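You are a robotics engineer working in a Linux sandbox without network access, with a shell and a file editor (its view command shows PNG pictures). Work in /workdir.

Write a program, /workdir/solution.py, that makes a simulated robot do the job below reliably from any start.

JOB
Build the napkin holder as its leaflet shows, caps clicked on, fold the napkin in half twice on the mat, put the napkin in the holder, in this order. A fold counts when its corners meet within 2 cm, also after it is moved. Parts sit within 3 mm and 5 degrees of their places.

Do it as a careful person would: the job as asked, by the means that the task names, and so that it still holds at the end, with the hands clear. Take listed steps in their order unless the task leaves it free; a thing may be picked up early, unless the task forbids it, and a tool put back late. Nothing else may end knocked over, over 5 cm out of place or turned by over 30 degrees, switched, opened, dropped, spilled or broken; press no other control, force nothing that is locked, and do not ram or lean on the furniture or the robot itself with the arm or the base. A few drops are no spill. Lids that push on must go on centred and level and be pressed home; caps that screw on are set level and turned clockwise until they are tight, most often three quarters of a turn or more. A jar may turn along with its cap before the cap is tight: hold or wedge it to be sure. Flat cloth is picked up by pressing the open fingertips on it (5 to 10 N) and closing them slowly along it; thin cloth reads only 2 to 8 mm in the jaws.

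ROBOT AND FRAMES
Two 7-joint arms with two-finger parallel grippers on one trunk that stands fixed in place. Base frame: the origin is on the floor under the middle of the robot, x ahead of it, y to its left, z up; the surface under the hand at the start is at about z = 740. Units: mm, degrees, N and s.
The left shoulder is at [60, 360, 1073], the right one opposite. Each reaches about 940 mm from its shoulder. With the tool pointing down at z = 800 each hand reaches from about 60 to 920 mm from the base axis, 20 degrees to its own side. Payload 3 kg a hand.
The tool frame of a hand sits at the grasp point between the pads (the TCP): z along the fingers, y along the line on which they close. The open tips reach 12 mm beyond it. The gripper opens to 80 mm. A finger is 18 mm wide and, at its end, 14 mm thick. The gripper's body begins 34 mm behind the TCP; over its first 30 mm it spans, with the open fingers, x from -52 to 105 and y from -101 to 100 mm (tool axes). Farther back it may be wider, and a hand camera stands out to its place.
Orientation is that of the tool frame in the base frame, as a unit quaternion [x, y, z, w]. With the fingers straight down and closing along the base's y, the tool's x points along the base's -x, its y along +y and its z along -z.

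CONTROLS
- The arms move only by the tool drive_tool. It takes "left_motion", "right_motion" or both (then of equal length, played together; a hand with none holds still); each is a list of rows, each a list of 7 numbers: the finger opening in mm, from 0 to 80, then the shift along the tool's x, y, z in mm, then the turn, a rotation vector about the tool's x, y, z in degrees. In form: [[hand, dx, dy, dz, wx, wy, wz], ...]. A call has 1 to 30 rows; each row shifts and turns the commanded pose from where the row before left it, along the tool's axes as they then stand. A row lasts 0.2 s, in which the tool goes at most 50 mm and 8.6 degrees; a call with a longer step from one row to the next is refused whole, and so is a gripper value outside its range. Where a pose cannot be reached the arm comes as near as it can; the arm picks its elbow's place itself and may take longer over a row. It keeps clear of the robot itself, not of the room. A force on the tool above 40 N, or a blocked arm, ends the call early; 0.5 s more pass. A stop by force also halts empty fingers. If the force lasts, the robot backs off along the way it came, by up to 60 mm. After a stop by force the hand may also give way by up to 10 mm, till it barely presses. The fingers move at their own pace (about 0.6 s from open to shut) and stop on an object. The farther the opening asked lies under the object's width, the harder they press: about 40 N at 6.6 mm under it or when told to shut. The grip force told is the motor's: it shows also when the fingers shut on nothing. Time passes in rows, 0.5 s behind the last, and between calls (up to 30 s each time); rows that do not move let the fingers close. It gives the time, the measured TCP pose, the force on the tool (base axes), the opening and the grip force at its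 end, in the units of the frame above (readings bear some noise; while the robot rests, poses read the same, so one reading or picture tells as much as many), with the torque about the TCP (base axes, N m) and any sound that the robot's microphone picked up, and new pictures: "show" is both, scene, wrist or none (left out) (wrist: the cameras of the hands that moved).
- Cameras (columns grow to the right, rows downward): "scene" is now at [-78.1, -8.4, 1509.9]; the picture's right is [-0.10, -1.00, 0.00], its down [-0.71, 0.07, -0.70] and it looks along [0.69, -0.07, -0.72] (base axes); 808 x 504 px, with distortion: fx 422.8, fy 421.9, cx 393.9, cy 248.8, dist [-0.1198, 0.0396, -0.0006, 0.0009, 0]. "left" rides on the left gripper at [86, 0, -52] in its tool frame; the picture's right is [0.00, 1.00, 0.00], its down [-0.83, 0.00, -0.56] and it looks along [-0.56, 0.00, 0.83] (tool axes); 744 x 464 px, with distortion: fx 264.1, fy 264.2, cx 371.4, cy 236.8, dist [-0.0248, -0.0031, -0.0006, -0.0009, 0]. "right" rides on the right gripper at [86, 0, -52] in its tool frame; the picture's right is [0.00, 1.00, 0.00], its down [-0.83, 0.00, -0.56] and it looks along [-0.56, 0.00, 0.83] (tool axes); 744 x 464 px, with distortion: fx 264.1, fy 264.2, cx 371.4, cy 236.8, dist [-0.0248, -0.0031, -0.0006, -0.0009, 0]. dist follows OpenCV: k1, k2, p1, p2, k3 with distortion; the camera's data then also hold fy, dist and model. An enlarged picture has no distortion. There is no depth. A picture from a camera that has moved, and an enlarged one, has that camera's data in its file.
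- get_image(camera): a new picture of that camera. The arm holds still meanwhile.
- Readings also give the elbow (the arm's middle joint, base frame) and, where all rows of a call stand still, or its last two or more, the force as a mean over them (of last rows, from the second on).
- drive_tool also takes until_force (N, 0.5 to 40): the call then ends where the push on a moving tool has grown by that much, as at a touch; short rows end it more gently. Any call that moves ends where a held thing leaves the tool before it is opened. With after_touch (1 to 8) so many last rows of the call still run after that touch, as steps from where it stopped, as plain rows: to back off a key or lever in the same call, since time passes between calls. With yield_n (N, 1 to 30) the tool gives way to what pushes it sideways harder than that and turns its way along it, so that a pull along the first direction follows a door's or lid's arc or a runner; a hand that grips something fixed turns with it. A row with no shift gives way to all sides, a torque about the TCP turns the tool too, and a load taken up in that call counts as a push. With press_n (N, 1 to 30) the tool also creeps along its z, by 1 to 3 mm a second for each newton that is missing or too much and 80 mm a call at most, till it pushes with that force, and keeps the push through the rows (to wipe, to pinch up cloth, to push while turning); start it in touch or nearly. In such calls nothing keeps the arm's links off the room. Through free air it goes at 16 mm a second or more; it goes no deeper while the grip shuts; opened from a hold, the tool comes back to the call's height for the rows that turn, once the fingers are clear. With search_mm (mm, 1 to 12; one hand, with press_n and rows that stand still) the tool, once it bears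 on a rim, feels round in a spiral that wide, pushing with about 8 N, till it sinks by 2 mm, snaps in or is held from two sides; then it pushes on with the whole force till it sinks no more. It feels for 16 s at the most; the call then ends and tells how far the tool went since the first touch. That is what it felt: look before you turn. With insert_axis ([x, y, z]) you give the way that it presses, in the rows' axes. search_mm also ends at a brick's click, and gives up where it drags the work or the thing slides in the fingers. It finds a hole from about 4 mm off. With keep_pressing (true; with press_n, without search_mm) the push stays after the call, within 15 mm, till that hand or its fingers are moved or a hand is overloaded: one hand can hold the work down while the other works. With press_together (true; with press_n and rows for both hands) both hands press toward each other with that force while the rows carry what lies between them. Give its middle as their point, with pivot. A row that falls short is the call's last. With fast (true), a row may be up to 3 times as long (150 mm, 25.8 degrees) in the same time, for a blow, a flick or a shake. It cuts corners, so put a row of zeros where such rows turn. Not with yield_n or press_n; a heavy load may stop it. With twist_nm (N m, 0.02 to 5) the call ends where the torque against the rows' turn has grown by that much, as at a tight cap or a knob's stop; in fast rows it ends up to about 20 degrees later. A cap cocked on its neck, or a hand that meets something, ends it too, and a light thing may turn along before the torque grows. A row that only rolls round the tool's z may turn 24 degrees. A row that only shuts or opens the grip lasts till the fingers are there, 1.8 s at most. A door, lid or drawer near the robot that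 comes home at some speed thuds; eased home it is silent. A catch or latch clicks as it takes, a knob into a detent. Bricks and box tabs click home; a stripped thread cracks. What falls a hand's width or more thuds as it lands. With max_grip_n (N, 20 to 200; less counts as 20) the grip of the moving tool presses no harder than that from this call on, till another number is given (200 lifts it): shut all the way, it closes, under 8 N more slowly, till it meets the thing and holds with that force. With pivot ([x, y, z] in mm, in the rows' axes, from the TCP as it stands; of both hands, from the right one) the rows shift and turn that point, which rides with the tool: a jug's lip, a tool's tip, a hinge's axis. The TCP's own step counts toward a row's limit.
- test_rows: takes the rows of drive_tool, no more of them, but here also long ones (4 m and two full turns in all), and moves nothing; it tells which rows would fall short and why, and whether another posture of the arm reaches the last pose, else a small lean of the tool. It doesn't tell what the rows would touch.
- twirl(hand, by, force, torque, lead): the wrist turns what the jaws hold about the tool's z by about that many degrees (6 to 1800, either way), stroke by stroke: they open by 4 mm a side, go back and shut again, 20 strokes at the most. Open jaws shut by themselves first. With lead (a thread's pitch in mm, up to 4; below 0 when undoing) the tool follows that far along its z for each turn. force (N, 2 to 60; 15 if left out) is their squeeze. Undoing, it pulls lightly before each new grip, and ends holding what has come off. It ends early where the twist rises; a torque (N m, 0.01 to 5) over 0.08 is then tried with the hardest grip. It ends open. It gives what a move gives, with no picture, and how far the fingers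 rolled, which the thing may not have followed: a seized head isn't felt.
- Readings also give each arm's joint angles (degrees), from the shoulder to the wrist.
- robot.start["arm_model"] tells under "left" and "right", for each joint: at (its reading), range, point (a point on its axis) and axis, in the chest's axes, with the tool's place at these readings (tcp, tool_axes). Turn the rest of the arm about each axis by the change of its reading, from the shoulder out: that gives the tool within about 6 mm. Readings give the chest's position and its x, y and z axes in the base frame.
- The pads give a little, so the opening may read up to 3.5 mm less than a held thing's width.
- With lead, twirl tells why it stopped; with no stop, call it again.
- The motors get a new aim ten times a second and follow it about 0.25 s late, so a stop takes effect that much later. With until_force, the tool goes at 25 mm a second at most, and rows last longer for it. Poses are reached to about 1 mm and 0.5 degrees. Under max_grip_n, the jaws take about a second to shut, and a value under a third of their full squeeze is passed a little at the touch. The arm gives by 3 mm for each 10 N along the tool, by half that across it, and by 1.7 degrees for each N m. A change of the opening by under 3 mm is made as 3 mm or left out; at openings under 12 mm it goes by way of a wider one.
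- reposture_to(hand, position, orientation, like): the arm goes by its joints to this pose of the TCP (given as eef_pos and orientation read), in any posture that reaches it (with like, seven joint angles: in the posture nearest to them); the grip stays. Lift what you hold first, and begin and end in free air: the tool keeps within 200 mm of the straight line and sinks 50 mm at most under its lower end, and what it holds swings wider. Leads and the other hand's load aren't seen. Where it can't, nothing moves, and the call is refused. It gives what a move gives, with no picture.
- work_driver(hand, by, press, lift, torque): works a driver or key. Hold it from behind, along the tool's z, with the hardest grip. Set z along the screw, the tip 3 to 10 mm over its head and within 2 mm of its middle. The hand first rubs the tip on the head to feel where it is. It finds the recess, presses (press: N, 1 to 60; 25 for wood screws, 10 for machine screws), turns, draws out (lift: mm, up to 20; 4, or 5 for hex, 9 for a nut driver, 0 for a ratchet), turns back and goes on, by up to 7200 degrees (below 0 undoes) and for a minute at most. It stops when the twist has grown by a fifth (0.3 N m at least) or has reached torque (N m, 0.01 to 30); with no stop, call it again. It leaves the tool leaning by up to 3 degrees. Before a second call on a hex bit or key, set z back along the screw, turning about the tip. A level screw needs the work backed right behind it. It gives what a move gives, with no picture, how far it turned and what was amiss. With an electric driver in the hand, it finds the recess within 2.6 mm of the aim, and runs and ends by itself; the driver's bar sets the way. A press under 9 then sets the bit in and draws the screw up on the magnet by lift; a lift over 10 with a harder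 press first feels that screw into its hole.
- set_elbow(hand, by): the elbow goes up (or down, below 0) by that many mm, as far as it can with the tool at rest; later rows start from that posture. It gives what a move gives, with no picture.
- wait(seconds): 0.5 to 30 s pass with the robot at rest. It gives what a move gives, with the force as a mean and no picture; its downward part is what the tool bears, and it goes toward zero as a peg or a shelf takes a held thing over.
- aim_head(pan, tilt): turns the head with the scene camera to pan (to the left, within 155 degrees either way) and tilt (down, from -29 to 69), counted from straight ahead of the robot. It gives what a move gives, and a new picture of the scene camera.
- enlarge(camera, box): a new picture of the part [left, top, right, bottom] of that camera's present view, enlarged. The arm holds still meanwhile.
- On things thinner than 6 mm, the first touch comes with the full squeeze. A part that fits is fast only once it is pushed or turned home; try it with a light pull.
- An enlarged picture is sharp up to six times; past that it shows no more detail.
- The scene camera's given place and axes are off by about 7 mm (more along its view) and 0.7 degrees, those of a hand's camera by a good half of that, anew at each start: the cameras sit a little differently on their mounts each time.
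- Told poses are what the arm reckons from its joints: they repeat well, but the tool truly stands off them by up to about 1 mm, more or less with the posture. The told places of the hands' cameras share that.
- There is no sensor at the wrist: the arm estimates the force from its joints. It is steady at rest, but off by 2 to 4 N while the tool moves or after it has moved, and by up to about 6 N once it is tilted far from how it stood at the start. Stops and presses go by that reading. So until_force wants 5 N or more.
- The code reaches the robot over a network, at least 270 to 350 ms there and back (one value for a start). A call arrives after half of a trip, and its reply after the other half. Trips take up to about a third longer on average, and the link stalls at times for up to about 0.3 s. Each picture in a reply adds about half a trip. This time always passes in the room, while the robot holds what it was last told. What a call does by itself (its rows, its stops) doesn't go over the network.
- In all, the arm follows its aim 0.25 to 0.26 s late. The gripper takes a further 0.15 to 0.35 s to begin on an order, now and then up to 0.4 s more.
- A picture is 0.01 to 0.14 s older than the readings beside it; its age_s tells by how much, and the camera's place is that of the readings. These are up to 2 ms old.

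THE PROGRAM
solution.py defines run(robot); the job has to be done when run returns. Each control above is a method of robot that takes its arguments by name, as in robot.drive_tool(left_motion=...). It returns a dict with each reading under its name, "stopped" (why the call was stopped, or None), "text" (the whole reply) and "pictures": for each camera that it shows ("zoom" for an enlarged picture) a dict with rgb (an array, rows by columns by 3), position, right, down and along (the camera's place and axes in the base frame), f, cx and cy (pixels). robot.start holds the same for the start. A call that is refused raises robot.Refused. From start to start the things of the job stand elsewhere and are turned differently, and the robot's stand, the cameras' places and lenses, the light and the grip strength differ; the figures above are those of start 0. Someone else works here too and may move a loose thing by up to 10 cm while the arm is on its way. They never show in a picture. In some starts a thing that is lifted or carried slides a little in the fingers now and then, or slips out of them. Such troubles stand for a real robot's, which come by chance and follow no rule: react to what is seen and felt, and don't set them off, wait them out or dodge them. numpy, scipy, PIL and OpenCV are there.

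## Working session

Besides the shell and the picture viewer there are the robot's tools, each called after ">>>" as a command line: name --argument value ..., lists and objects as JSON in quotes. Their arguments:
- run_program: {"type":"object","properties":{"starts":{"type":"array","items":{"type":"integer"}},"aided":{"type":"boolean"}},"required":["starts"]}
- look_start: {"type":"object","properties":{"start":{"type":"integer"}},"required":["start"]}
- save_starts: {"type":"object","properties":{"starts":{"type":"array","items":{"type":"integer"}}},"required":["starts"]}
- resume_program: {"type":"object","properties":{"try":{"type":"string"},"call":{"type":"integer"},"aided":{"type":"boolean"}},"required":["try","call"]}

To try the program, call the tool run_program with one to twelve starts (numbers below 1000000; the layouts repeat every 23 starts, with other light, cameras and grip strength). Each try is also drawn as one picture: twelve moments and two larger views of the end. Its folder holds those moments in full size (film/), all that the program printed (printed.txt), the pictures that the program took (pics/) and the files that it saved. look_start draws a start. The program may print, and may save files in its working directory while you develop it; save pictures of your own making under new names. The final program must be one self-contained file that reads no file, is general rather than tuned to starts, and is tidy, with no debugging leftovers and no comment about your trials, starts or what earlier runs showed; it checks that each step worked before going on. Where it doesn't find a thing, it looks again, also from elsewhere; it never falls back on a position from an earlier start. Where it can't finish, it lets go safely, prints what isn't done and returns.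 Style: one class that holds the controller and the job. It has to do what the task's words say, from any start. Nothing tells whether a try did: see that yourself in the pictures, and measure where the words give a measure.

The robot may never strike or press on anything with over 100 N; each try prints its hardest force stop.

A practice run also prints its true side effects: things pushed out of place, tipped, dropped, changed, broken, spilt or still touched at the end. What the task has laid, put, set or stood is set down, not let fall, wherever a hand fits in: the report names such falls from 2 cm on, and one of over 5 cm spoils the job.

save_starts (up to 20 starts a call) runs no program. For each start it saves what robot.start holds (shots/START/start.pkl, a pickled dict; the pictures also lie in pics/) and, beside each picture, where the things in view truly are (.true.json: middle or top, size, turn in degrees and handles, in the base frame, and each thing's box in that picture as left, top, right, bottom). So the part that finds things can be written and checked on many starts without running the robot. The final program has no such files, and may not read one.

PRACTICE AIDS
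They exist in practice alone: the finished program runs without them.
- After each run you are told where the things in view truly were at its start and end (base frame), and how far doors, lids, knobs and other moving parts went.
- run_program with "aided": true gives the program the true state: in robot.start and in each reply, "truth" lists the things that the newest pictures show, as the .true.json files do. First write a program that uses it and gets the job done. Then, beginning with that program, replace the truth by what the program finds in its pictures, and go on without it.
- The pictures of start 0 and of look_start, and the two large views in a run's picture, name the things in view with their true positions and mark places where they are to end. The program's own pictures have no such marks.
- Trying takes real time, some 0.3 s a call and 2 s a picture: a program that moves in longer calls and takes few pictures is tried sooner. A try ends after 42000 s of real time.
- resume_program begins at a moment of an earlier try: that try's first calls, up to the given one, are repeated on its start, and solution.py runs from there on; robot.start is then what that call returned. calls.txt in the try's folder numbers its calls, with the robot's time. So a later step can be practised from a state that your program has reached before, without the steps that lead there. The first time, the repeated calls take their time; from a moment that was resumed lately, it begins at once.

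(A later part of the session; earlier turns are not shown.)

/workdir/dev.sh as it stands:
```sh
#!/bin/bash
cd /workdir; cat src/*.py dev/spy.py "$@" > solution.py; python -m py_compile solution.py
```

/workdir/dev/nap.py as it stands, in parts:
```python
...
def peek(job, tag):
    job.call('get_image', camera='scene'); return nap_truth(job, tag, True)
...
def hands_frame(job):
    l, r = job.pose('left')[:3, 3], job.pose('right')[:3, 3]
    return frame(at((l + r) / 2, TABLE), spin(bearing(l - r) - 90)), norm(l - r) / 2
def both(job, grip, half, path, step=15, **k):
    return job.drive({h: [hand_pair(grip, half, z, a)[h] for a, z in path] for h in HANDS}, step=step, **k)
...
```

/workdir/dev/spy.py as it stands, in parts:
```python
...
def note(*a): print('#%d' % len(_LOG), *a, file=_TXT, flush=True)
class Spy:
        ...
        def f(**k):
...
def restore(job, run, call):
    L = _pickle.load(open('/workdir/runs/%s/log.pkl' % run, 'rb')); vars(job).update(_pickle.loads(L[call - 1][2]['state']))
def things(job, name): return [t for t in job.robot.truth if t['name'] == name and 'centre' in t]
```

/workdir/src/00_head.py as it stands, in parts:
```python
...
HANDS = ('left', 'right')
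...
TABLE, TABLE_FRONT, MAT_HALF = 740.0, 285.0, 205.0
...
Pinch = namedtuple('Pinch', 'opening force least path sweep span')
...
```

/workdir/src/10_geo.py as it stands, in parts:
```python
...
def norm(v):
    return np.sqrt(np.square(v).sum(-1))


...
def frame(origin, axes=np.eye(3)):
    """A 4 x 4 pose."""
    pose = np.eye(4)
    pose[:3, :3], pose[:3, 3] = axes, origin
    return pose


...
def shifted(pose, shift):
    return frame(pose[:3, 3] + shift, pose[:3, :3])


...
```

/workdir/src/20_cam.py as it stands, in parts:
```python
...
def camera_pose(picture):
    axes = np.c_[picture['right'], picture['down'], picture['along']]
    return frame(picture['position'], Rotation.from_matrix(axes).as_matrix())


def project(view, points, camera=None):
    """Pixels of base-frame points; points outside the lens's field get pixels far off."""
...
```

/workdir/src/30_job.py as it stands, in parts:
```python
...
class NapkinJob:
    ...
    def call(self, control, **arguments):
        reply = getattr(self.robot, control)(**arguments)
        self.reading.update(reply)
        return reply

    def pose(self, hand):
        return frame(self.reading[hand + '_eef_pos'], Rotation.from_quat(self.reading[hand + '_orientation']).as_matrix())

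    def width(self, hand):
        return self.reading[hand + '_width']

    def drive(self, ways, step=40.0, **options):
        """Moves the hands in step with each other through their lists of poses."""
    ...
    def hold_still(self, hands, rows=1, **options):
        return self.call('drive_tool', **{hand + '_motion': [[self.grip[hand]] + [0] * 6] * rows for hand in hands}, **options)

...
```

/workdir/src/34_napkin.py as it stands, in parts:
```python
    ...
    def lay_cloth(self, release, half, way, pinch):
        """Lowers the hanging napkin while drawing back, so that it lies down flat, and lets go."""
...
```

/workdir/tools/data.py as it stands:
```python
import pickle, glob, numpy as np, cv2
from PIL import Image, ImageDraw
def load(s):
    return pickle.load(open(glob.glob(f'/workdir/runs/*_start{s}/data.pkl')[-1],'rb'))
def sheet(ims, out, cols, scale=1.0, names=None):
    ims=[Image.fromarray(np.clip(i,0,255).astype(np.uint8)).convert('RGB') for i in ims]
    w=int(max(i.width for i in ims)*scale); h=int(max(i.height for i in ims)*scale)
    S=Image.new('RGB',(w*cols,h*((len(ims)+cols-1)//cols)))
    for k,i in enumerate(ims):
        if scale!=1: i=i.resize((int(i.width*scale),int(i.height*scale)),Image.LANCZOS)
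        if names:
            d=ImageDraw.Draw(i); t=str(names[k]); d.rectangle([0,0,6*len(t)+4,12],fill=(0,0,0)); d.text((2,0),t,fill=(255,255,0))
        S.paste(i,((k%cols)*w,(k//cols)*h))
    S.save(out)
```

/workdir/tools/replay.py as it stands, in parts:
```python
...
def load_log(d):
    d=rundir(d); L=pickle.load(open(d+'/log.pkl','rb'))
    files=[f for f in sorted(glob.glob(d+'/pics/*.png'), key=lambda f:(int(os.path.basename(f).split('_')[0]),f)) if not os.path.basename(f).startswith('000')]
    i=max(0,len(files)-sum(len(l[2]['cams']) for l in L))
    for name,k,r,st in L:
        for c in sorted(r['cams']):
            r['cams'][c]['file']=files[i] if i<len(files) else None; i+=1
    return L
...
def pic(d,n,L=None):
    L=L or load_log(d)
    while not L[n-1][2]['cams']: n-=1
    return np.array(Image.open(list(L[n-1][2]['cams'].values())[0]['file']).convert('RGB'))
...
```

View /workdir/v/a.png

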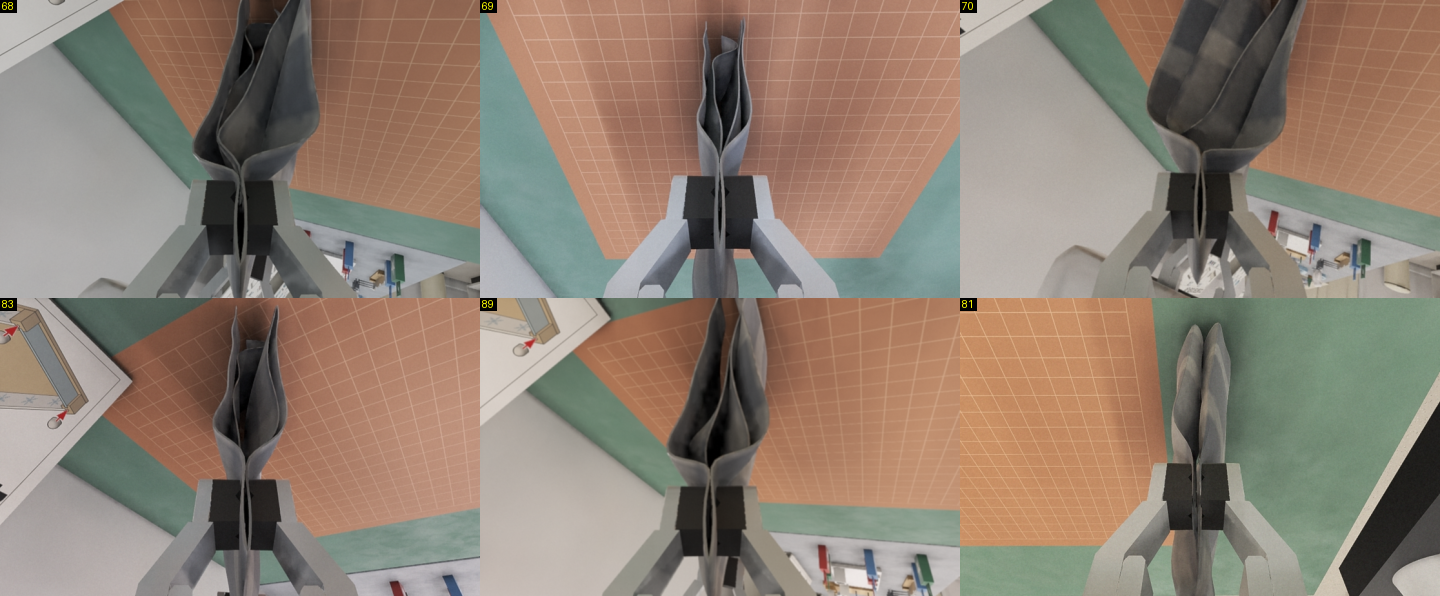

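```bash
cd /workdir && cat > dev/q.py <<'E'
def variant():
    import fcntl
    with open('/workdir/dev/queue.txt', 'r+') as f:
        fcntl.flock(f, fcntl.LOCK_EX); L = f.read().split('\n'); f.seek(0); f.truncate(); f.write('\n'.join(L[1:]))
    note('VARIANT', L[0]); return eval('dict(%s)' % L[0]), L[0]
def result(*a):
    with open('/workdir/dev/results.txt', 'a') as f: print(*a, file=f)
E
cat > dev/x4.py <<'E'
def main(job):
    v, name = variant(); restore(job, v['run'], v['call']); op = v.get('op', 80); job.grip = dict.fromkeys(HANDS, float(op))
    grip, half = hands_frame(job); peek(job, 'before')
    if 'dy' in v or op != 80:
        both(job, grip, half, [(0, 30)]); grip = grip @ frame((0, v.get('dy', 0), 0)); half += v.get('dh', 0); both(job, grip, half, [(0, 30), (0, 16)]); both(job, grip, half, [(0, 16)])
    F = v.get('F', 8); rate = v.get('rate', 4.2)
    def close(gs):
        for i in range(0, len(gs), 30):
            rows = [[float(g)] + [0] * 6 for g in gs[i:i + 30]]; job.call('drive_tool', left_motion=rows, right_motion=rows, press_n=F)
    stages = v.get('stages', (0,)); cur = op
    for k, s in enumerate(stages):
        n = max(1, round((cur - s) / rate))
        close([cur] * (v.get('lead', 6) if k == 0 else v.get('again', 0)) + list(np.linspace(cur, s, n + 1)[1:]) + [s] * 2 * (s == 0)); cur = s
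        if v.get('pics'): job.call('enlarge', camera='right', box=[222, 200, 522, 440]); peek(job, 'close')
    job.grip = dict.fromkeys(HANDS, 0.0)
    if job.width('left') > 4 or job.width('right') > 4: job.hold_still(HANDS, 3)
    job.call('enlarge', camera='right', box=[222, 200, 522, 440]); C0 = peek(job, 'pinched')
    both(job, grip, half, [(0, 110), (0, 230)]); job.hold_still(HANDS, 4)
    job.call('enlarge', camera='right', box=[222, 200, 522, 440]); C = peek(job, 'hang'); h = job.pose('left')[2, 3] - TABLE
    result(name, '| pinched', np.round(np.abs(C0[:, 0])).astype(int), 'w %.1f/%.1f' % (job.width('left'), job.width('right')), 'H', np.round(h - C[:, 2]).astype(int), 'y', np.round(C[:, 1]).astype(int))
E
./dev.sh dev/nap.py dev/q.py dev/x4.py; : > dev/results.txt
cat > dev/queue.txt <<'E'
run='031_start83',call=62
run='031_start83',call=62,stages=(56,32,12,0),pics=1
run='031_start83',call=62,F=13
run='031_start83',call=62,F=5
run='031_start83',call=62,dy=10,dh=-2
E
```

```text
(no output)
```

>>> resume_program --try "031_start83" --call 62 --aided true

```text
start 83: the program ran to its end; ended at 187 s after 9 calls; force stops 0; side effects: plaid napkin is still touched; picture: runs/032_start83/film.png
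truly, at the start (base frame, mm): holder middle [559.0, -82.0, 768.0], turned -89.0 degrees; snowflake panel middle [642.0, -272.0, 764.0], turned -12.0 degrees; lettered panel middle [635.0, -307.0, 764.0], turned -12.0 degrees; snowflake panel middle [627.0, -343.0, 764.0], turned -12.0 degrees; lettered panel middle [620.0, -378.0, 764.0], turned -12.0 degrees; snow cap middle [728.0, -23.0, 750.0], turned -96.0 degrees; snow cap middle [792.0, -44.0, 750.0], turned 73.0 degrees; snow cap middle [817.0, -157.0, 750.0], turned -86.0 degrees; snow cap middle [785.0, -285.0, 750.0], turned -114.0 degrees; napkin middle [763.0, 321.0, 741.0], its own corners [[564.0, 449.0, 741.0], [633.0, 123.0, 741.0], [961.0, 199.0, 741.0], [894.0, 511.0, 741.0]], 98% lying open; mat top [710.0, 260.0, 740.0], turned 90.0 degrees; holder top [559.0, -82.0, 748.0], turned 91.0 degrees; panel rest middle [631.0, -325.0, 748.0], turned -102.0 degrees; long snowflake arm middle [585.0, -472.0, 746.0], turned -3.0 degrees; long snowflake arm middle [585.0, -538.0, 746.0], turned 1.0 degrees; long snowflake arm middle [735.0, -472.0, 746.0], turned 3.0 degrees
truly, at the end (base frame, mm): holder middle [559.0, -82.0, 768.0], turned -89.0 degrees; snowflake panel middle [642.0, -272.0, 764.0], turned -12.0 degrees; lettered panel middle [635.0, -307.0, 764.0], turned -12.0 degrees; snowflake panel middle [627.0, -343.0, 764.0], turned -12.0 degrees; lettered panel middle [620.0, -378.0, 764.0], turned -12.0 degrees; snow cap middle [728.0, -23.0, 750.0], turned -96.0 degrees; snow cap middle [792.0, -44.0, 750.0], turned 73.0 degrees; snow cap middle [817.0, -157.0, 750.0], turned -86.0 degrees; snow cap middle [785.0, -285.0, 750.0], turned -114.0 degrees; napkin middle [567.0, 225.0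, 893.0], its own corners [[584.0, 177.0, 785.0], [581.0, 146.0, 816.0], [577.0, 142.0, 819.0], [591.0, 147.0, 823.0]], 6% lying open; mat top [710.0, 260.0, 740.0], turned 90.0 degrees; holder top [559.0, -82.0, 748.0], turned 91.0 degrees
calls 9 time 186
```

>>> resume_program --try "031_start83" --call 62 --aided true

```text
start 83: the program ran to its end; ended at 192 s after 19 calls; force stops 0; side effects: plaid napkin is still touched; picture: runs/033_start83/film.png
truly, at the start (base frame, mm): holder middle [559.0, -82.0, 768.0], turned -89.0 degrees; snowflake panel middle [642.0, -272.0, 764.0], turned -12.0 degrees; lettered panel middle [635.0, -307.0, 764.0], turned -12.0 degrees; snowflake panel middle [627.0, -343.0, 764.0], turned -12.0 degrees; lettered panel middle [620.0, -378.0, 764.0], turned -12.0 degrees; snow cap middle [728.0, -23.0, 750.0], turned -96.0 degrees; snow cap middle [792.0, -44.0, 750.0], turned 73.0 degrees; snow cap middle [817.0, -157.0, 750.0], turned -86.0 degrees; snow cap middle [785.0, -285.0, 750.0], turned -114.0 degrees; napkin middle [763.0, 321.0, 741.0], its own corners [[564.0, 449.0, 741.0], [633.0, 123.0, 741.0], [961.0, 199.0, 741.0], [894.0, 511.0, 741.0]], 98% lying open; mat top [710.0, 260.0, 740.0], turned 90.0 degrees; holder top [559.0, -82.0, 748.0], turned 91.0 degrees; panel rest middle [631.0, -325.0, 748.0], turned -102.0 degrees; long snowflake arm middle [585.0, -472.0, 746.0], turned -3.0 degrees; long snowflake arm middle [585.0, -538.0, 746.0], turned 1.0 degrees; long snowflake arm middle [735.0, -472.0, 746.0], turned 3.0 degrees
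truly, at the end (base frame, mm): holder middle [559.0, -82.0, 768.0], turned -89.0 degrees; snow cap middle [728.0, -23.0, 750.0], turned -96.0 degrees; snow cap middle [792.0, -44.0, 750.0], turned 73.0 degrees; snow cap middle [817.0, -157.0, 750.0], turned -86.0 degrees; napkin middle [567.0, 228.0, 894.0], its own corners [[584.0, 184.0, 786.0], [577.0, 151.0, 815.0], [573.0, 146.0, 819.0], [591.0, 150.0, 822.0]], 6% lying open; mat top [710.0, 260.0, 740.0], turned 90.0 degrees; holder top [559.0, -82.0, 748.0], turned 91.0 degrees
calls 19 time 191
```

>>> resume_program --try "031_start83" --call 62 --aided true

```text
start 83: the program ran to its end; ended at 190 s after 9 calls; force stops 0; side effects: plaid napkin is still touched; picture: runs/034_start83/film.png
truly, at the start (base frame, mm): holder middle [559.0, -82.0, 768.0], turned -89.0 degrees; snowflake panel middle [642.0, -272.0, 764.0], turned -12.0 degrees; lettered panel middle [635.0, -307.0, 764.0], turned -12.0 degrees; snowflake panel middle [627.0, -343.0, 764.0], turned -12.0 degrees; lettered panel middle [620.0, -378.0, 764.0], turned -12.0 degrees; snow cap middle [728.0, -23.0, 750.0], turned -96.0 degrees; snow cap middle [792.0, -44.0, 750.0], turned 73.0 degrees; snow cap middle [817.0, -157.0, 750.0], turned -86.0 degrees; snow cap middle [785.0, -285.0, 750.0], turned -114.0 degrees; napkin middle [763.0, 321.0, 741.0], its own corners [[564.0, 449.0, 741.0], [633.0, 123.0, 741.0], [961.0, 199.0, 741.0], [894.0, 511.0, 741.0]], 98% lying open; mat top [710.0, 260.0, 740.0], turned 90.0 degrees; holder top [559.0, -82.0, 748.0], turned 91.0 degrees; panel rest middle [631.0, -325.0, 748.0], turned -102.0 degrees; long snowflake arm middle [585.0, -472.0, 746.0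], turned -3.0 degrees; long snowflake arm middle [585.0, -538.0, 746.0], turned 1.0 degrees; long snowflake arm middle [735.0, -472.0, 746.0], turned 3.0 degrees
truly, at the end (base frame, mm): holder middle [559.0, -82.0, 768.0], turned -89.0 degrees; snow cap middle [728.0, -23.0, 750.0], turned -96.0 degrees; snow cap middle [792.0, -44.0, 750.0], turned 73.0 degrees; snow cap middle [817.0, -157.0, 750.0], turned -86.0 degrees; napkin middle [568.0, 228.0, 892.0], its own corners [[578.0, 183.0, 785.0], [576.0, 147.0, 814.0], [575.0, 146.0, 816.0], [589.0, 148.0, 820.0]], 5% lying open; mat top [710.0, 260.0, 740.0], turned 90.0 degrees; holder top [559.0, -82.0, 748.0], turned 91.0 degrees
calls 9 time 189
```

>>> resume_program --try "031_start83" --call 62 --aided true

```text
start 83: the program ran to its end; ended at 190 s after 9 calls; force stops 0; side effects: plaid napkin is still touched; picture: runs/035_start83/film.png
truly, at the start (base frame, mm): holder middle [559.0, -82.0, 768.0], turned -89.0 degrees; snowflake panel middle [642.0, -272.0, 764.0], turned -12.0 degrees; lettered panel middle [635.0, -307.0, 764.0], turned -12.0 degrees; snowflake panel middle [627.0, -343.0, 764.0], turned -12.0 degrees; lettered panel middle [620.0, -378.0, 764.0], turned -12.0 degrees; snow cap middle [728.0, -23.0, 750.0], turned -96.0 degrees; snow cap middle [792.0, -44.0, 750.0], turned 73.0 degrees; snow cap middle [817.0, -157.0, 750.0], turned -86.0 degrees; snow cap middle [785.0, -285.0, 750.0], turned -114.0 degrees; napkin middle [763.0, 321.0, 741.0], its own corners [[564.0, 449.0, 741.0], [633.0, 123.0, 741.0], [961.0, 199.0, 741.0], [894.0, 511.0, 741.0]], 98% lying open; mat top [710.0, 260.0, 740.0], turned 90.0 degrees; holder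 top [559.0, -82.0, 748.0], turned 91.0 degrees; panel rest middle [631.0, -325.0, 748.0], turned -102.0 degrees; long snowflake arm middle [585.0, -472.0, 746.0], turned -3.0 degrees; long snowflake arm middle [585.0, -538.0, 746.0], turned 1.0 degrees; long snowflake arm middle [735.0, -472.0, 746.0], turned 3.0 degrees
truly, at the end (base frame, mm): holder middle [559.0, -82.0, 768.0], turned -89.0 degrees; snow cap middle [728.0, -23.0, 750.0], turned -96.0 degrees; snow cap middle [792.0, -44.0, 750.0], turned 73.0 degrees; snow cap middle [817.0, -157.0, 750.0], turned -86.0 degrees; napkin middle [568.0, 228.0, 895.0], its own corners [[581.0, 182.0, 787.0], [577.0, 147.0, 817.0], [575.0, 145.0, 820.0], [590.0, 150.0, 823.0]], 6% lying open; mat top [710.0, 260.0, 740.0], turned 90.0 degrees; holder top [559.0, -82.0, 748.0], turned 91.0 degrees
calls 9 time 189
```

>>> resume_program --try "031_start83" --call 62 --aided true

```text
start 83: the program ran to its end; ended at 189 s after 11 calls; force stops 0; side effects: plaid napkin is still touched; picture: runs/036_start83/film.png
truly, at the start (base frame, mm): holder middle [559.0, -82.0, 768.0], turned -89.0 degrees; snowflake panel middle [642.0, -272.0, 764.0], turned -12.0 degrees; lettered panel middle [635.0, -307.0, 764.0], turned -12.0 degrees; snowflake panel middle [627.0, -343.0, 764.0], turned -12.0 degrees; lettered panel middle [620.0, -378.0, 764.0], turned -12.0 degrees; snow cap middle [728.0, -23.0, 750.0], turned -96.0 degrees; snow cap middle [792.0, -44.0, 750.0], turned 73.0 degrees; snow cap middle [817.0, -157.0, 750.0], turned -86.0 degrees; snow cap middle [785.0, -285.0, 750.0], turned -114.0 degrees; napkin middle [763.0, 321.0, 741.0], its own corners [[564.0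, 449.0, 741.0], [633.0, 123.0, 741.0], [961.0, 199.0, 741.0], [894.0, 511.0, 741.0]], 98% lying open; mat top [710.0, 260.0, 740.0], turned 90.0 degrees; holder top [559.0, -82.0, 748.0], turned 91.0 degrees; panel rest middle [631.0, -325.0, 748.0], turned -102.0 degrees; long snowflake arm middle [585.0, -472.0, 746.0], turned -3.0 degrees; long snowflake arm middle [585.0, -538.0, 746.0], turned 1.0 degrees; long snowflake arm middle [735.0, -472.0, 746.0], turned 3.0 degrees
truly, at the end (base frame, mm): holder middle [559.0, -82.0, 768.0], turned -89.0 degrees; snow cap middle [728.0, -23.0, 750.0], turned -96.0 degrees; snow cap middle [792.0, -44.0, 750.0], turned 73.0 degrees; snow cap middle [817.0, -157.0, 750.0], turned -86.0 degrees; napkin middle [569.0, 225.0, 898.0], its own corners [[591.0, 149.0, 814.0], [574.0, 147.0, 818.0], [573.0, 145.0, 819.0], [601.0, 145.0, 833.0]], 6% lying open; mat top [710.0, 260.0, 740.0], turned 90.0 degrees; holder top [559.0, -82.0, 748.0], turned 91.0 degrees
calls 11 time 188
```

```bash
cd /workdir; cat dev/results.txt; cat dev/queue.txt
```

```text
run='031_start83',call=62 | pinched [144 132 131 128] w 4.2/3.5 H [181 150 147 143] y [-52 -82 -85 -83]
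run='031_start83',call=62,stages=(56,32,12,0),pics=1 | pinched [148 132 131 128] w 3.2/2.9 H [181 152 148 145] y [-46 -77 -81 -81]
run='031_start83',call=62,F=13 | pinched [133 133 131 124] w 3.2/3.5 H [180 151 149 145] y [-46 -81 -83 -82]
run='031_start83',call=62,F=5 | pinched [140 132 130 127] w 3.8/3.5 H [181 151 148 145] y [-47 -81 -83 -81]
run='031_start83',call=62,dy=10,dh=-2 | pinched [141 134 132 125] w 2.9/3.5 H [152 148 147 133] y [-92 -91 -93 -98]
```

```bash
cd /workdir/tools && grep -h NAP ../runs/033_start83/spy.txt | cut -c1-110; python - <<'E'
from replay import *
ims=[];names=[]
for r in (33,36):
    d='/workdir/runs/0%d_start83'%r; L=load_log(d)
    for n in [i+1 for i,l in enumerate(L) if l[0]=='enlarge']:
        im=pic(d,n,L); ims.append(cv2.resize(im,(400,int(400*im.shape[0]/im.shape[1])),interpolation=cv2.INTER_AREA)); names.append('%d:%d'%(r,n))
sheet(ims,'/workdir/v/a.png',4,1,names)
E
```

```text
#1   NAP before h15 w80.0/79.7 166,-82,1 -171,-80,1 -169,-82,1 160,-85,1 top 11 D [337   2 329   6 335 331]
#4   NAP close h13 w54.4/55.0 155,-83,1 -158,-80,1 -156,-81,1 149,-86,1 top 26 D [313   2 305   7 311 307]
#7   NAP close h13 w31.0/31.4 145,-82,1 -146,-81,1 -145,-82,1 138,-85,2 top 32 D [291   2 282   7 289 284]
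#10   NAP close h13 w11.2/11.5 142,-79,1 -137,-80,1 -135,-81,1 127,-85,2 top 35 D [278   2 262  15 277 264]
#13   NAP close h13 w3.2/3.2 148,-71,1 -132,-80,1 -131,-81,1 128,-80,1 top 35 D [280   1 259  22 279 260]
#15   NAP pinched h13 w3.2/3.2 148,-71,1 -132,-80,1 -131,-81,1 128,-80,1 top 35 D [280   1 259  22 279 260]
#19   NAP hang h226 w3.2/2.9 7,-46,46 -4,-77,75 -9,-81,79 9,-81,82 top 245 D [44  8 19 50 51 16]
```

View /workdir/v/a.png

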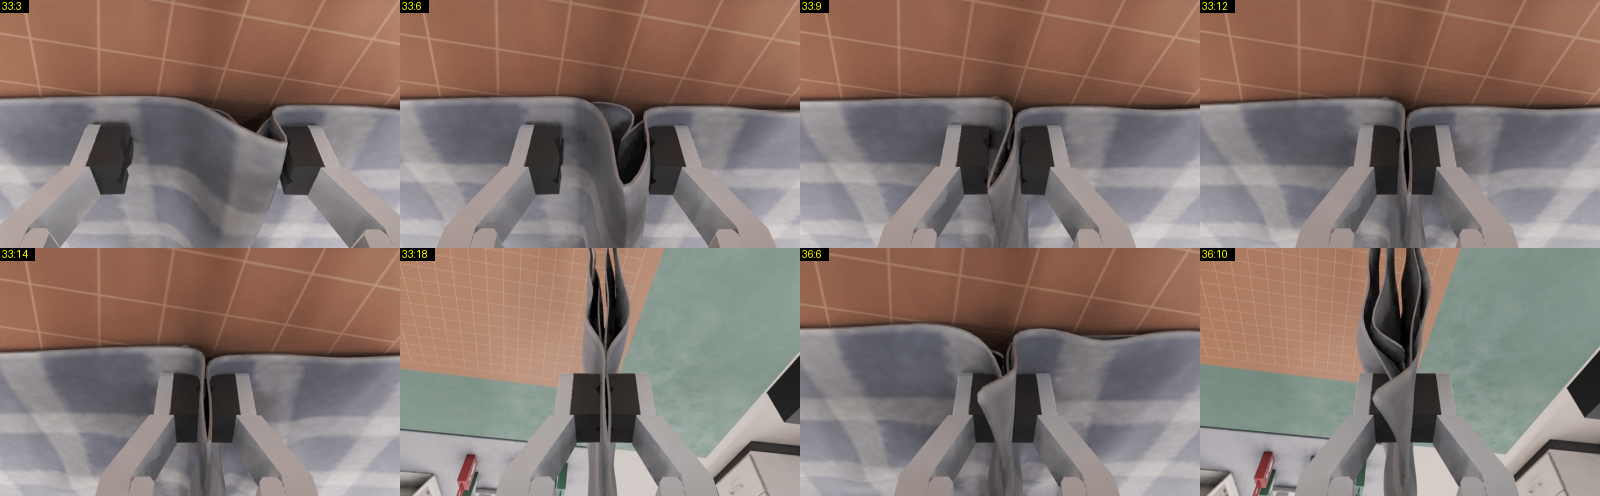

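```bash
cd /workdir/tools && python - <<'E'
from replay import *
ims=[];names=[]
for d,n in (('033_start83',3),('033_start83',6),('031_start70',72),('031_start68',71)):
    d='/workdir/runs/'+d; L=load_log(d)
    im=pic(d,n,L); print(im.shape); ims.append(cv2.resize(im,(700,520),interpolation=cv2.INTER_AREA)); names.append('%s:%d'%(d[-11:],n))
sheet(ims,'/workdir/v/a.png',2,1,names)
E
```

```text
(462, 744, 3)
(462, 744, 3)
(462, 744, 3)
(462, 744, 3)
```

View /workdir/v/a.png

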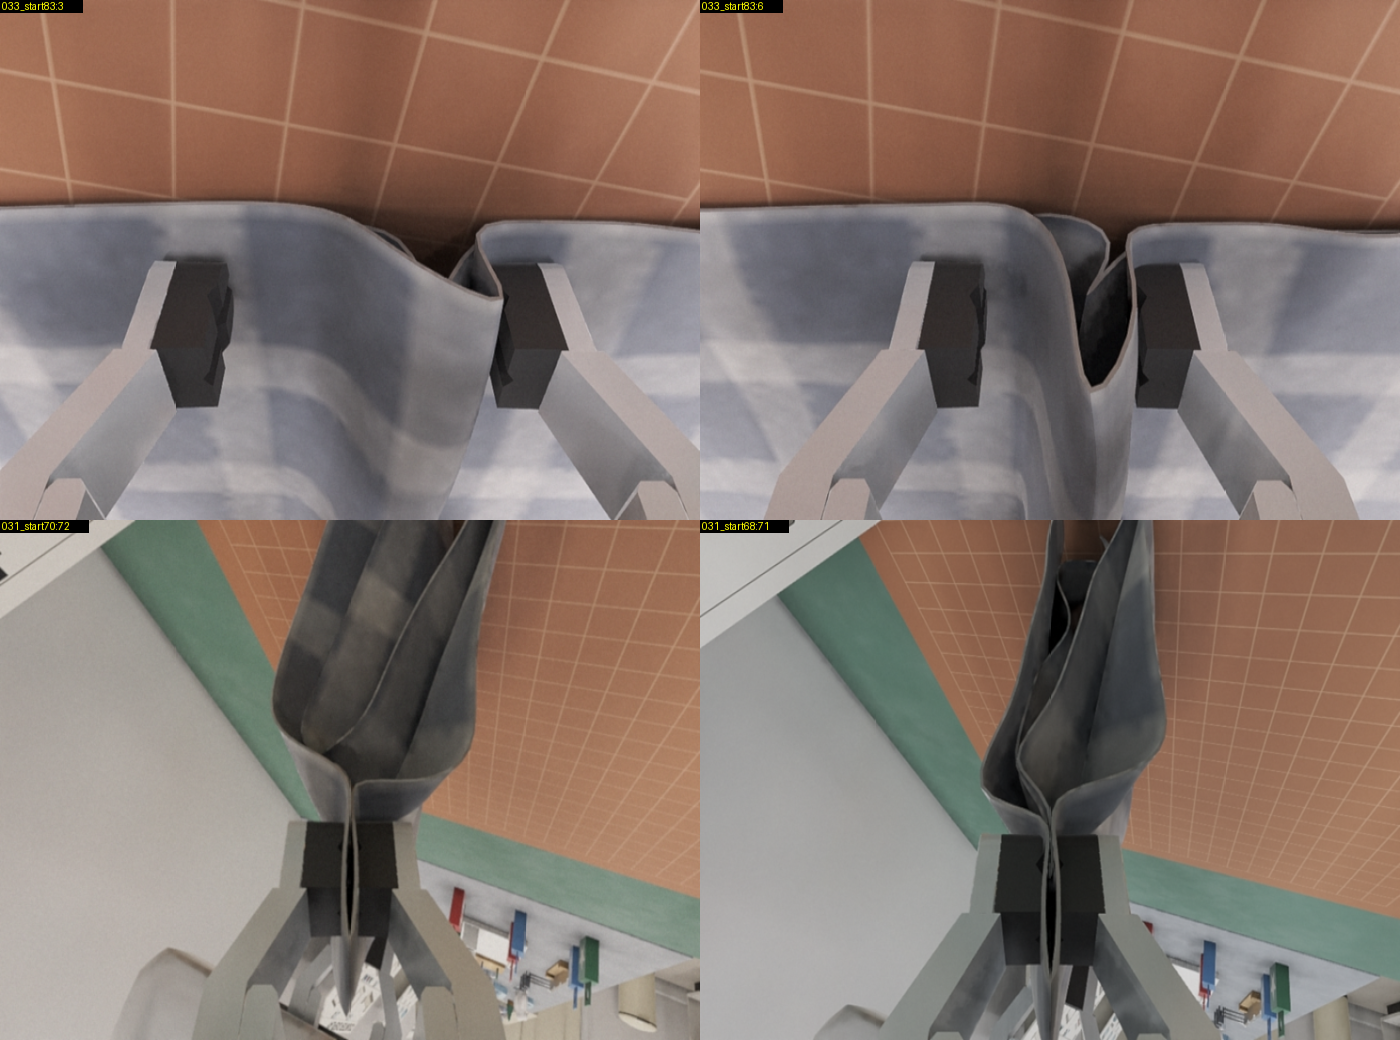

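```bash
cd /workdir && cat > dev/x4.py <<'E'
def main(job):
    v, name = variant(); restore(job, v['run'], v['call']); op = v.get('op', 80); job.grip = dict.fromkeys(HANDS, float(op))
    grip, half = hands_frame(job); C = peek(job, 'before')
    both(job, grip, half, [(0, 35)])
    grip = grip @ frame((C[:, 0].mean() + v.get('dx', 0), C[:, 1].mean() - np.sign(C[0, 1]) * 83, 0)); half = 83 - v.get('inset', 17)
    both(job, grip, half, [(0, 35), (0, 16)]); both(job, grip, half, [(0, 16)])
    F = v.get('F', 8); rate = v.get('rate', 4.2)
    def close(gs):
        for i in range(0, len(gs), 30):
            rows = [[float(g)] + [0] * 6 for g in gs[i:i + 30]]; job.call('drive_tool', left_motion=rows, right_motion=rows, press_n=F)
    n = max(1, round(op / rate)); close([op] * 6 + list(np.linspace(op, 0, n + 1)[1:]) + [0, 0])
    job.grip = dict.fromkeys(HANDS, 0.0)
    if job.width('left') > 4 or job.width('right') > 4: job.hold_still(HANDS, 3)
    job.call('enlarge', camera='right', box=[222, 200, 522, 440]); C0 = peek(job, 'pinched'); top = things(job, 'napkin')[0]['top_z'] - TABLE
    both(job, grip, half, [(0, 110), (0, 230)], step=15); job.hold_still(HANDS, 4)
    job.call('enlarge', camera='right', box=[222, 200, 522, 440]); C = peek(job, 'hang'); h = job.pose('left')[2, 3] - TABLE; w = job.width('left'), job.width('right')
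    H = 148 + (80 - op) / 2; way = v.get('way', -1)
    job.lay_cloth(grip @ frame((-way * 60, 0, 0)), half, way, Pinch(0, 0, 0, ((H + 45, H + 10), (H - 12, H - 18), (90, 85), (30, 32), (0, 20)), ((-22, 24), (-45, 45)), 0))
    C2 = peek(job, 'done')
    result(name, '| pinched', np.round(np.abs(C0[:, 0])).astype(int), 't%d' % top, 'w %.1f/%.1f' % w, 'H', np.round(h - C[:, 2]).astype(int), 'y', np.round(C[:, 1]).astype(int), 'done', np.round(np.abs(C2[:, 0])).astype(int), 'err %d' % max(norm(a - b) for a in C2 for b in C2), 't%d' % (things(job, 'napkin')[0]['top_z'] - TABLE))
E
./dev.sh dev/nap.py dev/q.py dev/x4.py; : > dev/results.txt
cat > dev/queue.txt <<'E'
run='031_start83',call=62,op=30,inset=19
run='031_start83',call=62,op=42,inset=19
run='031_start83',call=62,op=54,inset=19
run='031_start83',call=62,op=70,inset=19
E
```

```text
(no output)
```

>>> resume_program --try "031_start83" --call 62 --aided true

```text
start 83: the program ran to its end; ended at 205 s after 18 calls; force stops 0; side effects: none; picture: runs/037_start83/film.png
truly, at the start (base frame, mm): holder middle [559.0, -82.0, 768.0], turned -89.0 degrees; snowflake panel middle [642.0, -272.0, 764.0], turned -12.0 degrees; lettered panel middle [635.0, -307.0, 764.0], turned -12.0 degrees; snowflake panel middle [627.0, -343.0, 764.0], turned -12.0 degrees; lettered panel middle [620.0, -378.0, 764.0], turned -12.0 degrees; snow cap middle [728.0, -23.0, 750.0], turned -96.0 degrees; snow cap middle [792.0, -44.0, 750.0], turned 73.0 degrees; snow cap middle [817.0, -157.0, 750.0], turned -86.0 degrees; snow cap middle [785.0, -285.0, 750.0], turned -114.0 degrees; napkin middle [763.0, 321.0, 741.0], its own corners [[564.0, 449.0, 741.0], [633.0, 123.0, 741.0], [961.0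, 199.0, 741.0], [894.0, 511.0, 741.0]], 98% lying open; mat top [710.0, 260.0, 740.0], turned 90.0 degrees; holder top [559.0, -82.0, 748.0], turned 91.0 degrees; panel rest middle [631.0, -325.0, 748.0], turned -102.0 degrees; long snowflake arm middle [585.0, -472.0, 746.0], turned -3.0 degrees; long snowflake arm middle [585.0, -538.0, 746.0], turned 1.0 degrees; long snowflake arm middle [735.0, -472.0, 746.0], turned 3.0 degrees
truly, at the end (base frame, mm): holder middle [559.0, -82.0, 768.0], turned -89.0 degrees; snow cap middle [728.0, -23.0, 750.0], turned -96.0 degrees; snow cap middle [792.0, -44.0, 750.0], turned 73.0 degrees; snow cap middle [817.0, -157.0, 750.0], turned -86.0 degrees; napkin middle [565.0, 225.0, 741.0], its own corners [[743.0, 180.0, 741.0], [418.0, 116.0, 741.0], [419.0, 115.0, 741.0], [737.0, 178.0, 742.0]], 51% lying open; mat top [710.0, 260.0, 740.0], turned 90.0 degrees; holder top [559.0, -82.0, 748.0], turned 91.0 degrees; napkin holder leaflet middle [949.0, -133.0, 873.0], turned -90.0 degrees
calls 18 time 204
```

>>> resume_program --try "031_start83" --call 62 --aided true

```text
start 83: the program ran to its end; ended at 206 s after 18 calls; force stops 0; side effects: none; picture: runs/038_start83/film.png
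truly, at the start (base frame, mm): holder middle [559.0, -82.0, 768.0], turned -89.0 degrees; snowflake panel middle [642.0, -272.0, 764.0], turned -12.0 degrees; lettered panel middle [635.0, -307.0, 764.0], turned -12.0 degrees; snowflake panel middle [627.0, -343.0, 764.0], turned -12.0 degrees; lettered panel middle [620.0, -378.0, 764.0], turned -12.0 degrees; snow cap middle [728.0, -23.0, 750.0], turned -96.0 degrees; snow cap middle [792.0, -44.0, 750.0], turned 73.0 degrees; snow cap middle [817.0, -157.0, 750.0], turned -86.0 degrees; snow cap middle [785.0, -285.0, 750.0], turned -114.0 degrees; napkin middle [763.0, 321.0, 741.0], its own corners [[564.0, 449.0, 741.0], [633.0, 123.0, 741.0], [961.0, 199.0, 741.0], [894.0, 511.0, 741.0]], 98% lying open; mat top [710.0, 260.0, 740.0], turned 90.0 degrees; holder top [559.0, -82.0, 748.0], turned 91.0 degrees; panel rest middle [631.0, -325.0, 748.0], turned -102.0 degrees; long snowflake arm middle [585.0, -472.0, 746.0], turned -3.0 degrees; long snowflake arm middle [585.0, -538.0, 746.0], turned 1.0 degrees; long snowflake arm middle [735.0, -472.0, 746.0], turned 3.0 degrees
truly, at the end (base frame, mm): holder middle [559.0, -82.0, 768.0], turned -89.0 degrees; snow cap middle [728.0, -23.0, 750.0], turned -96.0 degrees; snow cap middle [792.0, -44.0, 750.0], turned 73.0 degrees; snow cap middle [817.0, -157.0, 750.0], turned -86.0 degrees; napkin middle [561.0, 222.0, 744.0], its own corners [[499.0, 129.0, 741.0], [490.0, 126.0, 741.0], [493.0, 125.0, 742.0], [524.0, 131.0, 741.0]], 27% lying open; mat top [710.0, 260.0, 740.0], turned 90.0 degrees; holder top [559.0, -82.0, 748.0], turned 91.0 degrees; napkin holder leaflet middle [949.0, -133.0, 873.0], turned -90.0 degrees
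calls 18 time 206
```

>>> resume_program --try "031_start83" --call 62 --aided true

```text
start 83: the program ran to its end; ended at 211 s after 19 calls; force stops 0; side effects: none; picture: runs/039_start83/film.png
truly, at the start (base frame, mm): holder middle [559.0, -82.0, 768.0], turned -89.0 degrees; snowflake panel middle [642.0, -272.0, 764.0], turned -12.0 degrees; lettered panel middle [635.0, -307.0, 764.0], turned -12.0 degrees; snowflake panel middle [627.0, -343.0, 764.0], turned -12.0 degrees; lettered panel middle [620.0, -378.0, 764.0], turned -12.0 degrees; snow cap middle [728.0, -23.0, 750.0], turned -96.0 degrees; snow cap middle [792.0, -44.0, 750.0], turned 73.0 degrees; snow cap middle [817.0, -157.0, 750.0], turned -86.0 degrees; snow cap middle [785.0, -285.0, 750.0], turned -114.0 degrees; napkin middle [763.0, 321.0, 741.0], its own corners [[564.0, 449.0, 741.0], [633.0, 123.0, 741.0], [961.0, 199.0, 741.0], [894.0, 511.0, 741.0]], 98% lying open; mat top [710.0, 260.0, 740.0], turned 90.0 degrees; holder top [559.0, -82.0, 748.0], turned 91.0 degrees; panel rest middle [631.0, -325.0, 748.0], turned -102.0 degrees; long snowflake arm middle [585.0, -472.0, 746.0], turned -3.0 degrees; long snowflake arm middle [585.0, -538.0, 746.0], turned 1.0 degrees; long snowflake arm middle [735.0, -472.0, 746.0], turned 3.0 degrees
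truly, at the end (base frame, mm): holder middle [559.0, -82.0, 768.0], turned -89.0 degrees; snow cap middle [728.0, -23.0, 750.0], turned -96.0 degrees; snow cap middle [792.0, -44.0, 750.0], turned 73.0 degrees; snow cap middle [817.0, -157.0, 750.0], turned -86.0 degrees; napkin middle [569.0, 214.0, 744.0], its own corners [[527.0, 111.0, 741.0], [505.0, 119.0, 741.0], [524.0, 107.0, 742.0], [537.0, 116.0, 741.0]], 27% lying open; mat top [710.0, 260.0, 740.0], turned 90.0 degrees; holder top [559.0, -82.0, 748.0], turned 91.0 degrees; napkin holder leaflet middle [949.0, -133.0, 873.0], turned -90.0 degrees
calls 19 time 210
```

>>> resume_program --try "031_start83" --call 62 --aided true

```text
start 83: the program ran to its end; ended at 203 s after 19 calls; force stops 0; side effects: none; picture: runs/040_start83/film.png
truly, at the start (base frame, mm): holder middle [559.0, -82.0, 768.0], turned -89.0 degrees; snowflake panel middle [642.0, -272.0, 764.0], turned -12.0 degrees; lettered panel middle [635.0, -307.0, 764.0], turned -12.0 degrees; snowflake panel middle [627.0, -343.0, 764.0], turned -12.0 degrees; lettered panel middle [620.0, -378.0, 764.0], turned -12.0 degrees; snow cap middle [728.0, -23.0, 750.0], turned -96.0 degrees; snow cap middle [792.0, -44.0, 750.0], turned 73.0 degrees; snow cap middle [817.0, -157.0, 750.0], turned -86.0 degrees; snow cap middle [785.0, -285.0, 750.0], turned -114.0 degrees; napkin middle [763.0, 321.0, 741.0], its own corners [[564.0, 449.0, 741.0], [633.0, 123.0, 741.0], [961.0, 199.0, 741.0], [894.0, 511.0, 741.0]], 98% lying open; mat top [710.0, 260.0, 740.0], turned 90.0 degrees; holder top [559.0, -82.0, 748.0], turned 91.0 degrees; panel rest middle [631.0, -325.0, 748.0], turned -102.0 degrees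; long snowflake arm middle [585.0, -472.0, 746.0], turned -3.0 degrees; long snowflake arm middle [585.0, -538.0, 746.0], turned 1.0 degrees; long snowflake arm middle [735.0, -472.0, 746.0], turned 3.0 degrees
truly, at the end (base frame, mm): holder middle [559.0, -82.0, 768.0], turned -89.0 degrees; snow cap middle [728.0, -23.0, 750.0], turned -96.0 degrees; snow cap middle [792.0, -44.0, 750.0], turned 73.0 degrees; snow cap middle [817.0, -157.0, 750.0], turned -86.0 degrees; napkin middle [552.0, 246.0, 750.0], its own corners [[501.0, 267.0, 740.0], [462.0, 262.0, 741.0], [504.0, 138.0, 742.0], [494.0, 148.0, 741.0]], 27% lying open; mat top [710.0, 260.0, 740.0], turned 90.0 degrees; holder top [559.0, -82.0, 748.0], turned 91.0 degrees; napkin holder leaflet middle [949.0, -133.0, 873.0], turned -90.0 degrees
calls 19 time 202
```

```bash
cd /workdir && cut -c24- dev/results.txt
```

```text
62,op=30,inset=19 | pinched [163 163 161 156] t9 w 0.0/0.0 H [224 224 224 223] y [-81 -83 -84 -82] done [ 62 270 269  55] err 331 t7
62,op=42,inset=19 | pinched [151 149 147 144] t22 w 3.5/3.2 H [166 167 153 149] y [-82 -83 -91 -88] done [189 198 195 164] err 34 t22
62,op=54,inset=19 | pinched [151 145 126 138] t22 w 2.9/3.8 H [163 167 148 158] y [-86 -81 -99 -85] done [164 184 167 153] err 32 t27
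62,op=70,inset=19 | pinched [146 141 139 135] t24 w 14.1/12.8 H [213 196 149 164] y [ 37  28 -79 -75] done [160 199 181 189] err 130 t43
```

```bash
cd /workdir/tools && grep -h "STOP" ../runs/03[7-9]*/spy.txt ../runs/040*/spy.txt | cut -c1-200; python - <<'E'
from replay import *
ims=[];names=[]
for k in (0,1):
  for r in (37,38,39,40):
    d='/workdir/runs/0%d_start83'%r; L=load_log(d)
    n=[i+1 for i,l in enumerate(L) if l[0]=='enlarge'][k]
    im=pic(d,n,L); ims.append(cv2.resize(im,(400,int(400*im.shape[0]/im.shape[1])),interpolation=cv2.INTER_AREA)); names.append('%d:%d'%(r,n))
sheet(ims,'/workdir/v/a.png',4,1,names)
E
```

```text
(no output)
```

View /workdir/v/a.png

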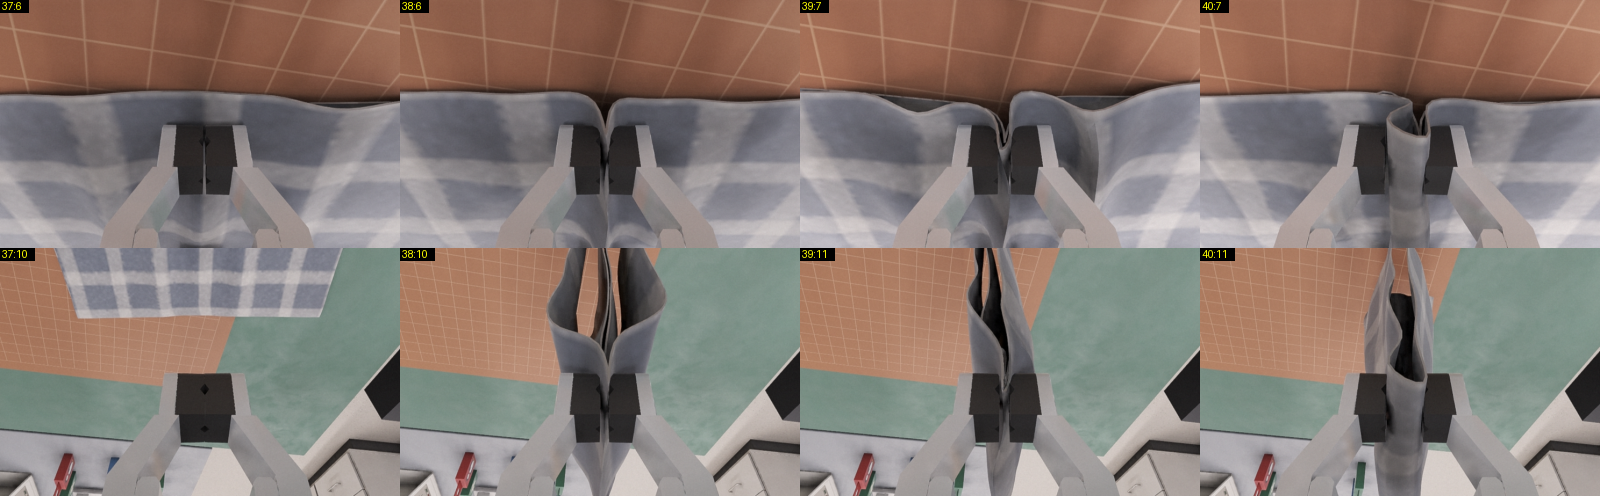

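```bash
cd /workdir && python - <<'E'
s=open('dev/x4.py').read()
s=s.replace("""    n = max(1, round(op / rate)); close([op] * 6 + list(np.linspace(op, 0, n + 1)[1:]) + [0, 0])
""","""    gap, lift = v.get('pre', (0, 0))
    n = max(1, round((op - gap) / rate)); close([op] * 6 + list(np.linspace(op, gap, n + 1)[1:]) + [gap, gap])
    if lift:
        job.grip = dict.fromkeys(HANDS, float(gap)); job.drive({h: [shifted(job.pose(h), (0, 0, lift))] for h in HANDS}, step=2)
        job.grip = dict.fromkeys(HANDS, 0.0); job.hold_still(HANDS, 3)
""").replace("""C = peek(job, 'hang');""","""C = peek(job, 'hang'); job.call('enlarge', camera='left', box=[222, 200, 522, 440]); scene_shot(job);""")
s+='''
def scene_shot(job, r=75):
    p = job.call('get_image', camera='scene')['pictures']['scene']; m = (job.pose('left')[:3, 3] + job.pose('right')[:3, 3]) / 2 - (0, 0, 70)
    u, w = project(dict(p, camera=camera_pose(p)), m[None])[0]; job.call('enlarge', camera='scene', box=[int(u - r), int(w - r * 0.7), int(u + r), int(w + r * 0.7)])
'''
open('dev/x4.py','w').write(s)
E
./dev.sh dev/nap.py dev/q.py dev/x4.py; : > dev/results.txt
cat > dev/queue.txt <<'E'
run='031_start83',call=62,op=42,inset=19,pre=(12,5)
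run='031_start83',call=62,op=42,inset=19
E
cat > tools/ex.py <<'E'
"""ex.py cols width run... -> all enlarged pictures of these runs"""
from replay import *
cols,w=int(sys.argv[1]),int(sys.argv[2]); ims=[];names=[]
for r in sys.argv[3:]:
    d=glob.glob('/workdir/runs/%03d_*'%int(r))[0]; L=load_log(d)
    for n in [i+1 for i,l in enumerate(L) if l[0]=='enlarge']:
        ims.append(cv2.resize(pic(d,n,L),(w,int(w*0.66)),interpolation=cv2.INTER_AREA)); names.append('%s:%d'%(r,n))
sheet(ims,'/workdir/v/a.png',cols,1,names)
E
```

```text
(no output)
```

>>> resume_program --try "031_start83" --call 62 --aided true

```text
start 83: the program ran to its end; ended at 210 s after 23 calls; force stops 0; side effects: none; picture: runs/041_start83/film.png
truly, at the start (base frame, mm): holder middle [559.0, -82.0, 768.0], turned -89.0 degrees; snowflake panel middle [642.0, -272.0, 764.0], turned -12.0 degrees; lettered panel middle [635.0, -307.0, 764.0], turned -12.0 degrees; snowflake panel middle [627.0, -343.0, 764.0], turned -12.0 degrees; lettered panel middle [620.0, -378.0, 764.0], turned -12.0 degrees; snow cap middle [728.0, -23.0, 750.0], turned -96.0 degrees; snow cap middle [792.0, -44.0, 750.0], turned 73.0 degrees; snow cap middle [817.0, -157.0, 750.0], turned -86.0 degrees; snow cap middle [785.0, -285.0, 750.0], turned -114.0 degrees; napkin middle [763.0, 321.0, 741.0], its own corners [[564.0, 449.0, 741.0], [633.0, 123.0, 741.0], [961.0, 199.0, 741.0], [894.0, 511.0, 741.0]], 98% lying open; mat top [710.0, 260.0, 740.0], turned 90.0 degrees; holder top [559.0, -82.0, 748.0], turned 91.0 degrees; panel rest middle [631.0, -325.0, 748.0], turned -102.0 degrees; long snowflake arm middle [585.0, -472.0, 746.0], turned -3.0 degrees; long snowflake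 arm middle [585.0, -538.0, 746.0], turned 1.0 degrees; long snowflake arm middle [735.0, -472.0, 746.0], turned 3.0 degrees
truly, at the end (base frame, mm): holder middle [559.0, -82.0, 768.0], turned -89.0 degrees; snow cap middle [728.0, -23.0, 750.0], turned -96.0 degrees; snow cap middle [792.0, -44.0, 750.0], turned 73.0 degrees; snow cap middle [817.0, -157.0, 750.0], turned -86.0 degrees; napkin middle [556.0, 219.0, 743.0], its own corners [[492.0, 125.0, 741.0], [492.0, 123.0, 742.0], [493.0, 124.0, 743.0], [509.0, 126.0, 741.0]], 26% lying open; mat top [710.0, 260.0, 740.0], turned 90.0 degrees; holder top [559.0, -82.0, 748.0], turned 91.0 degrees; napkin holder leaflet middle [949.0, -133.0, 873.0], turned -90.0 degrees
calls 23 time 209
```

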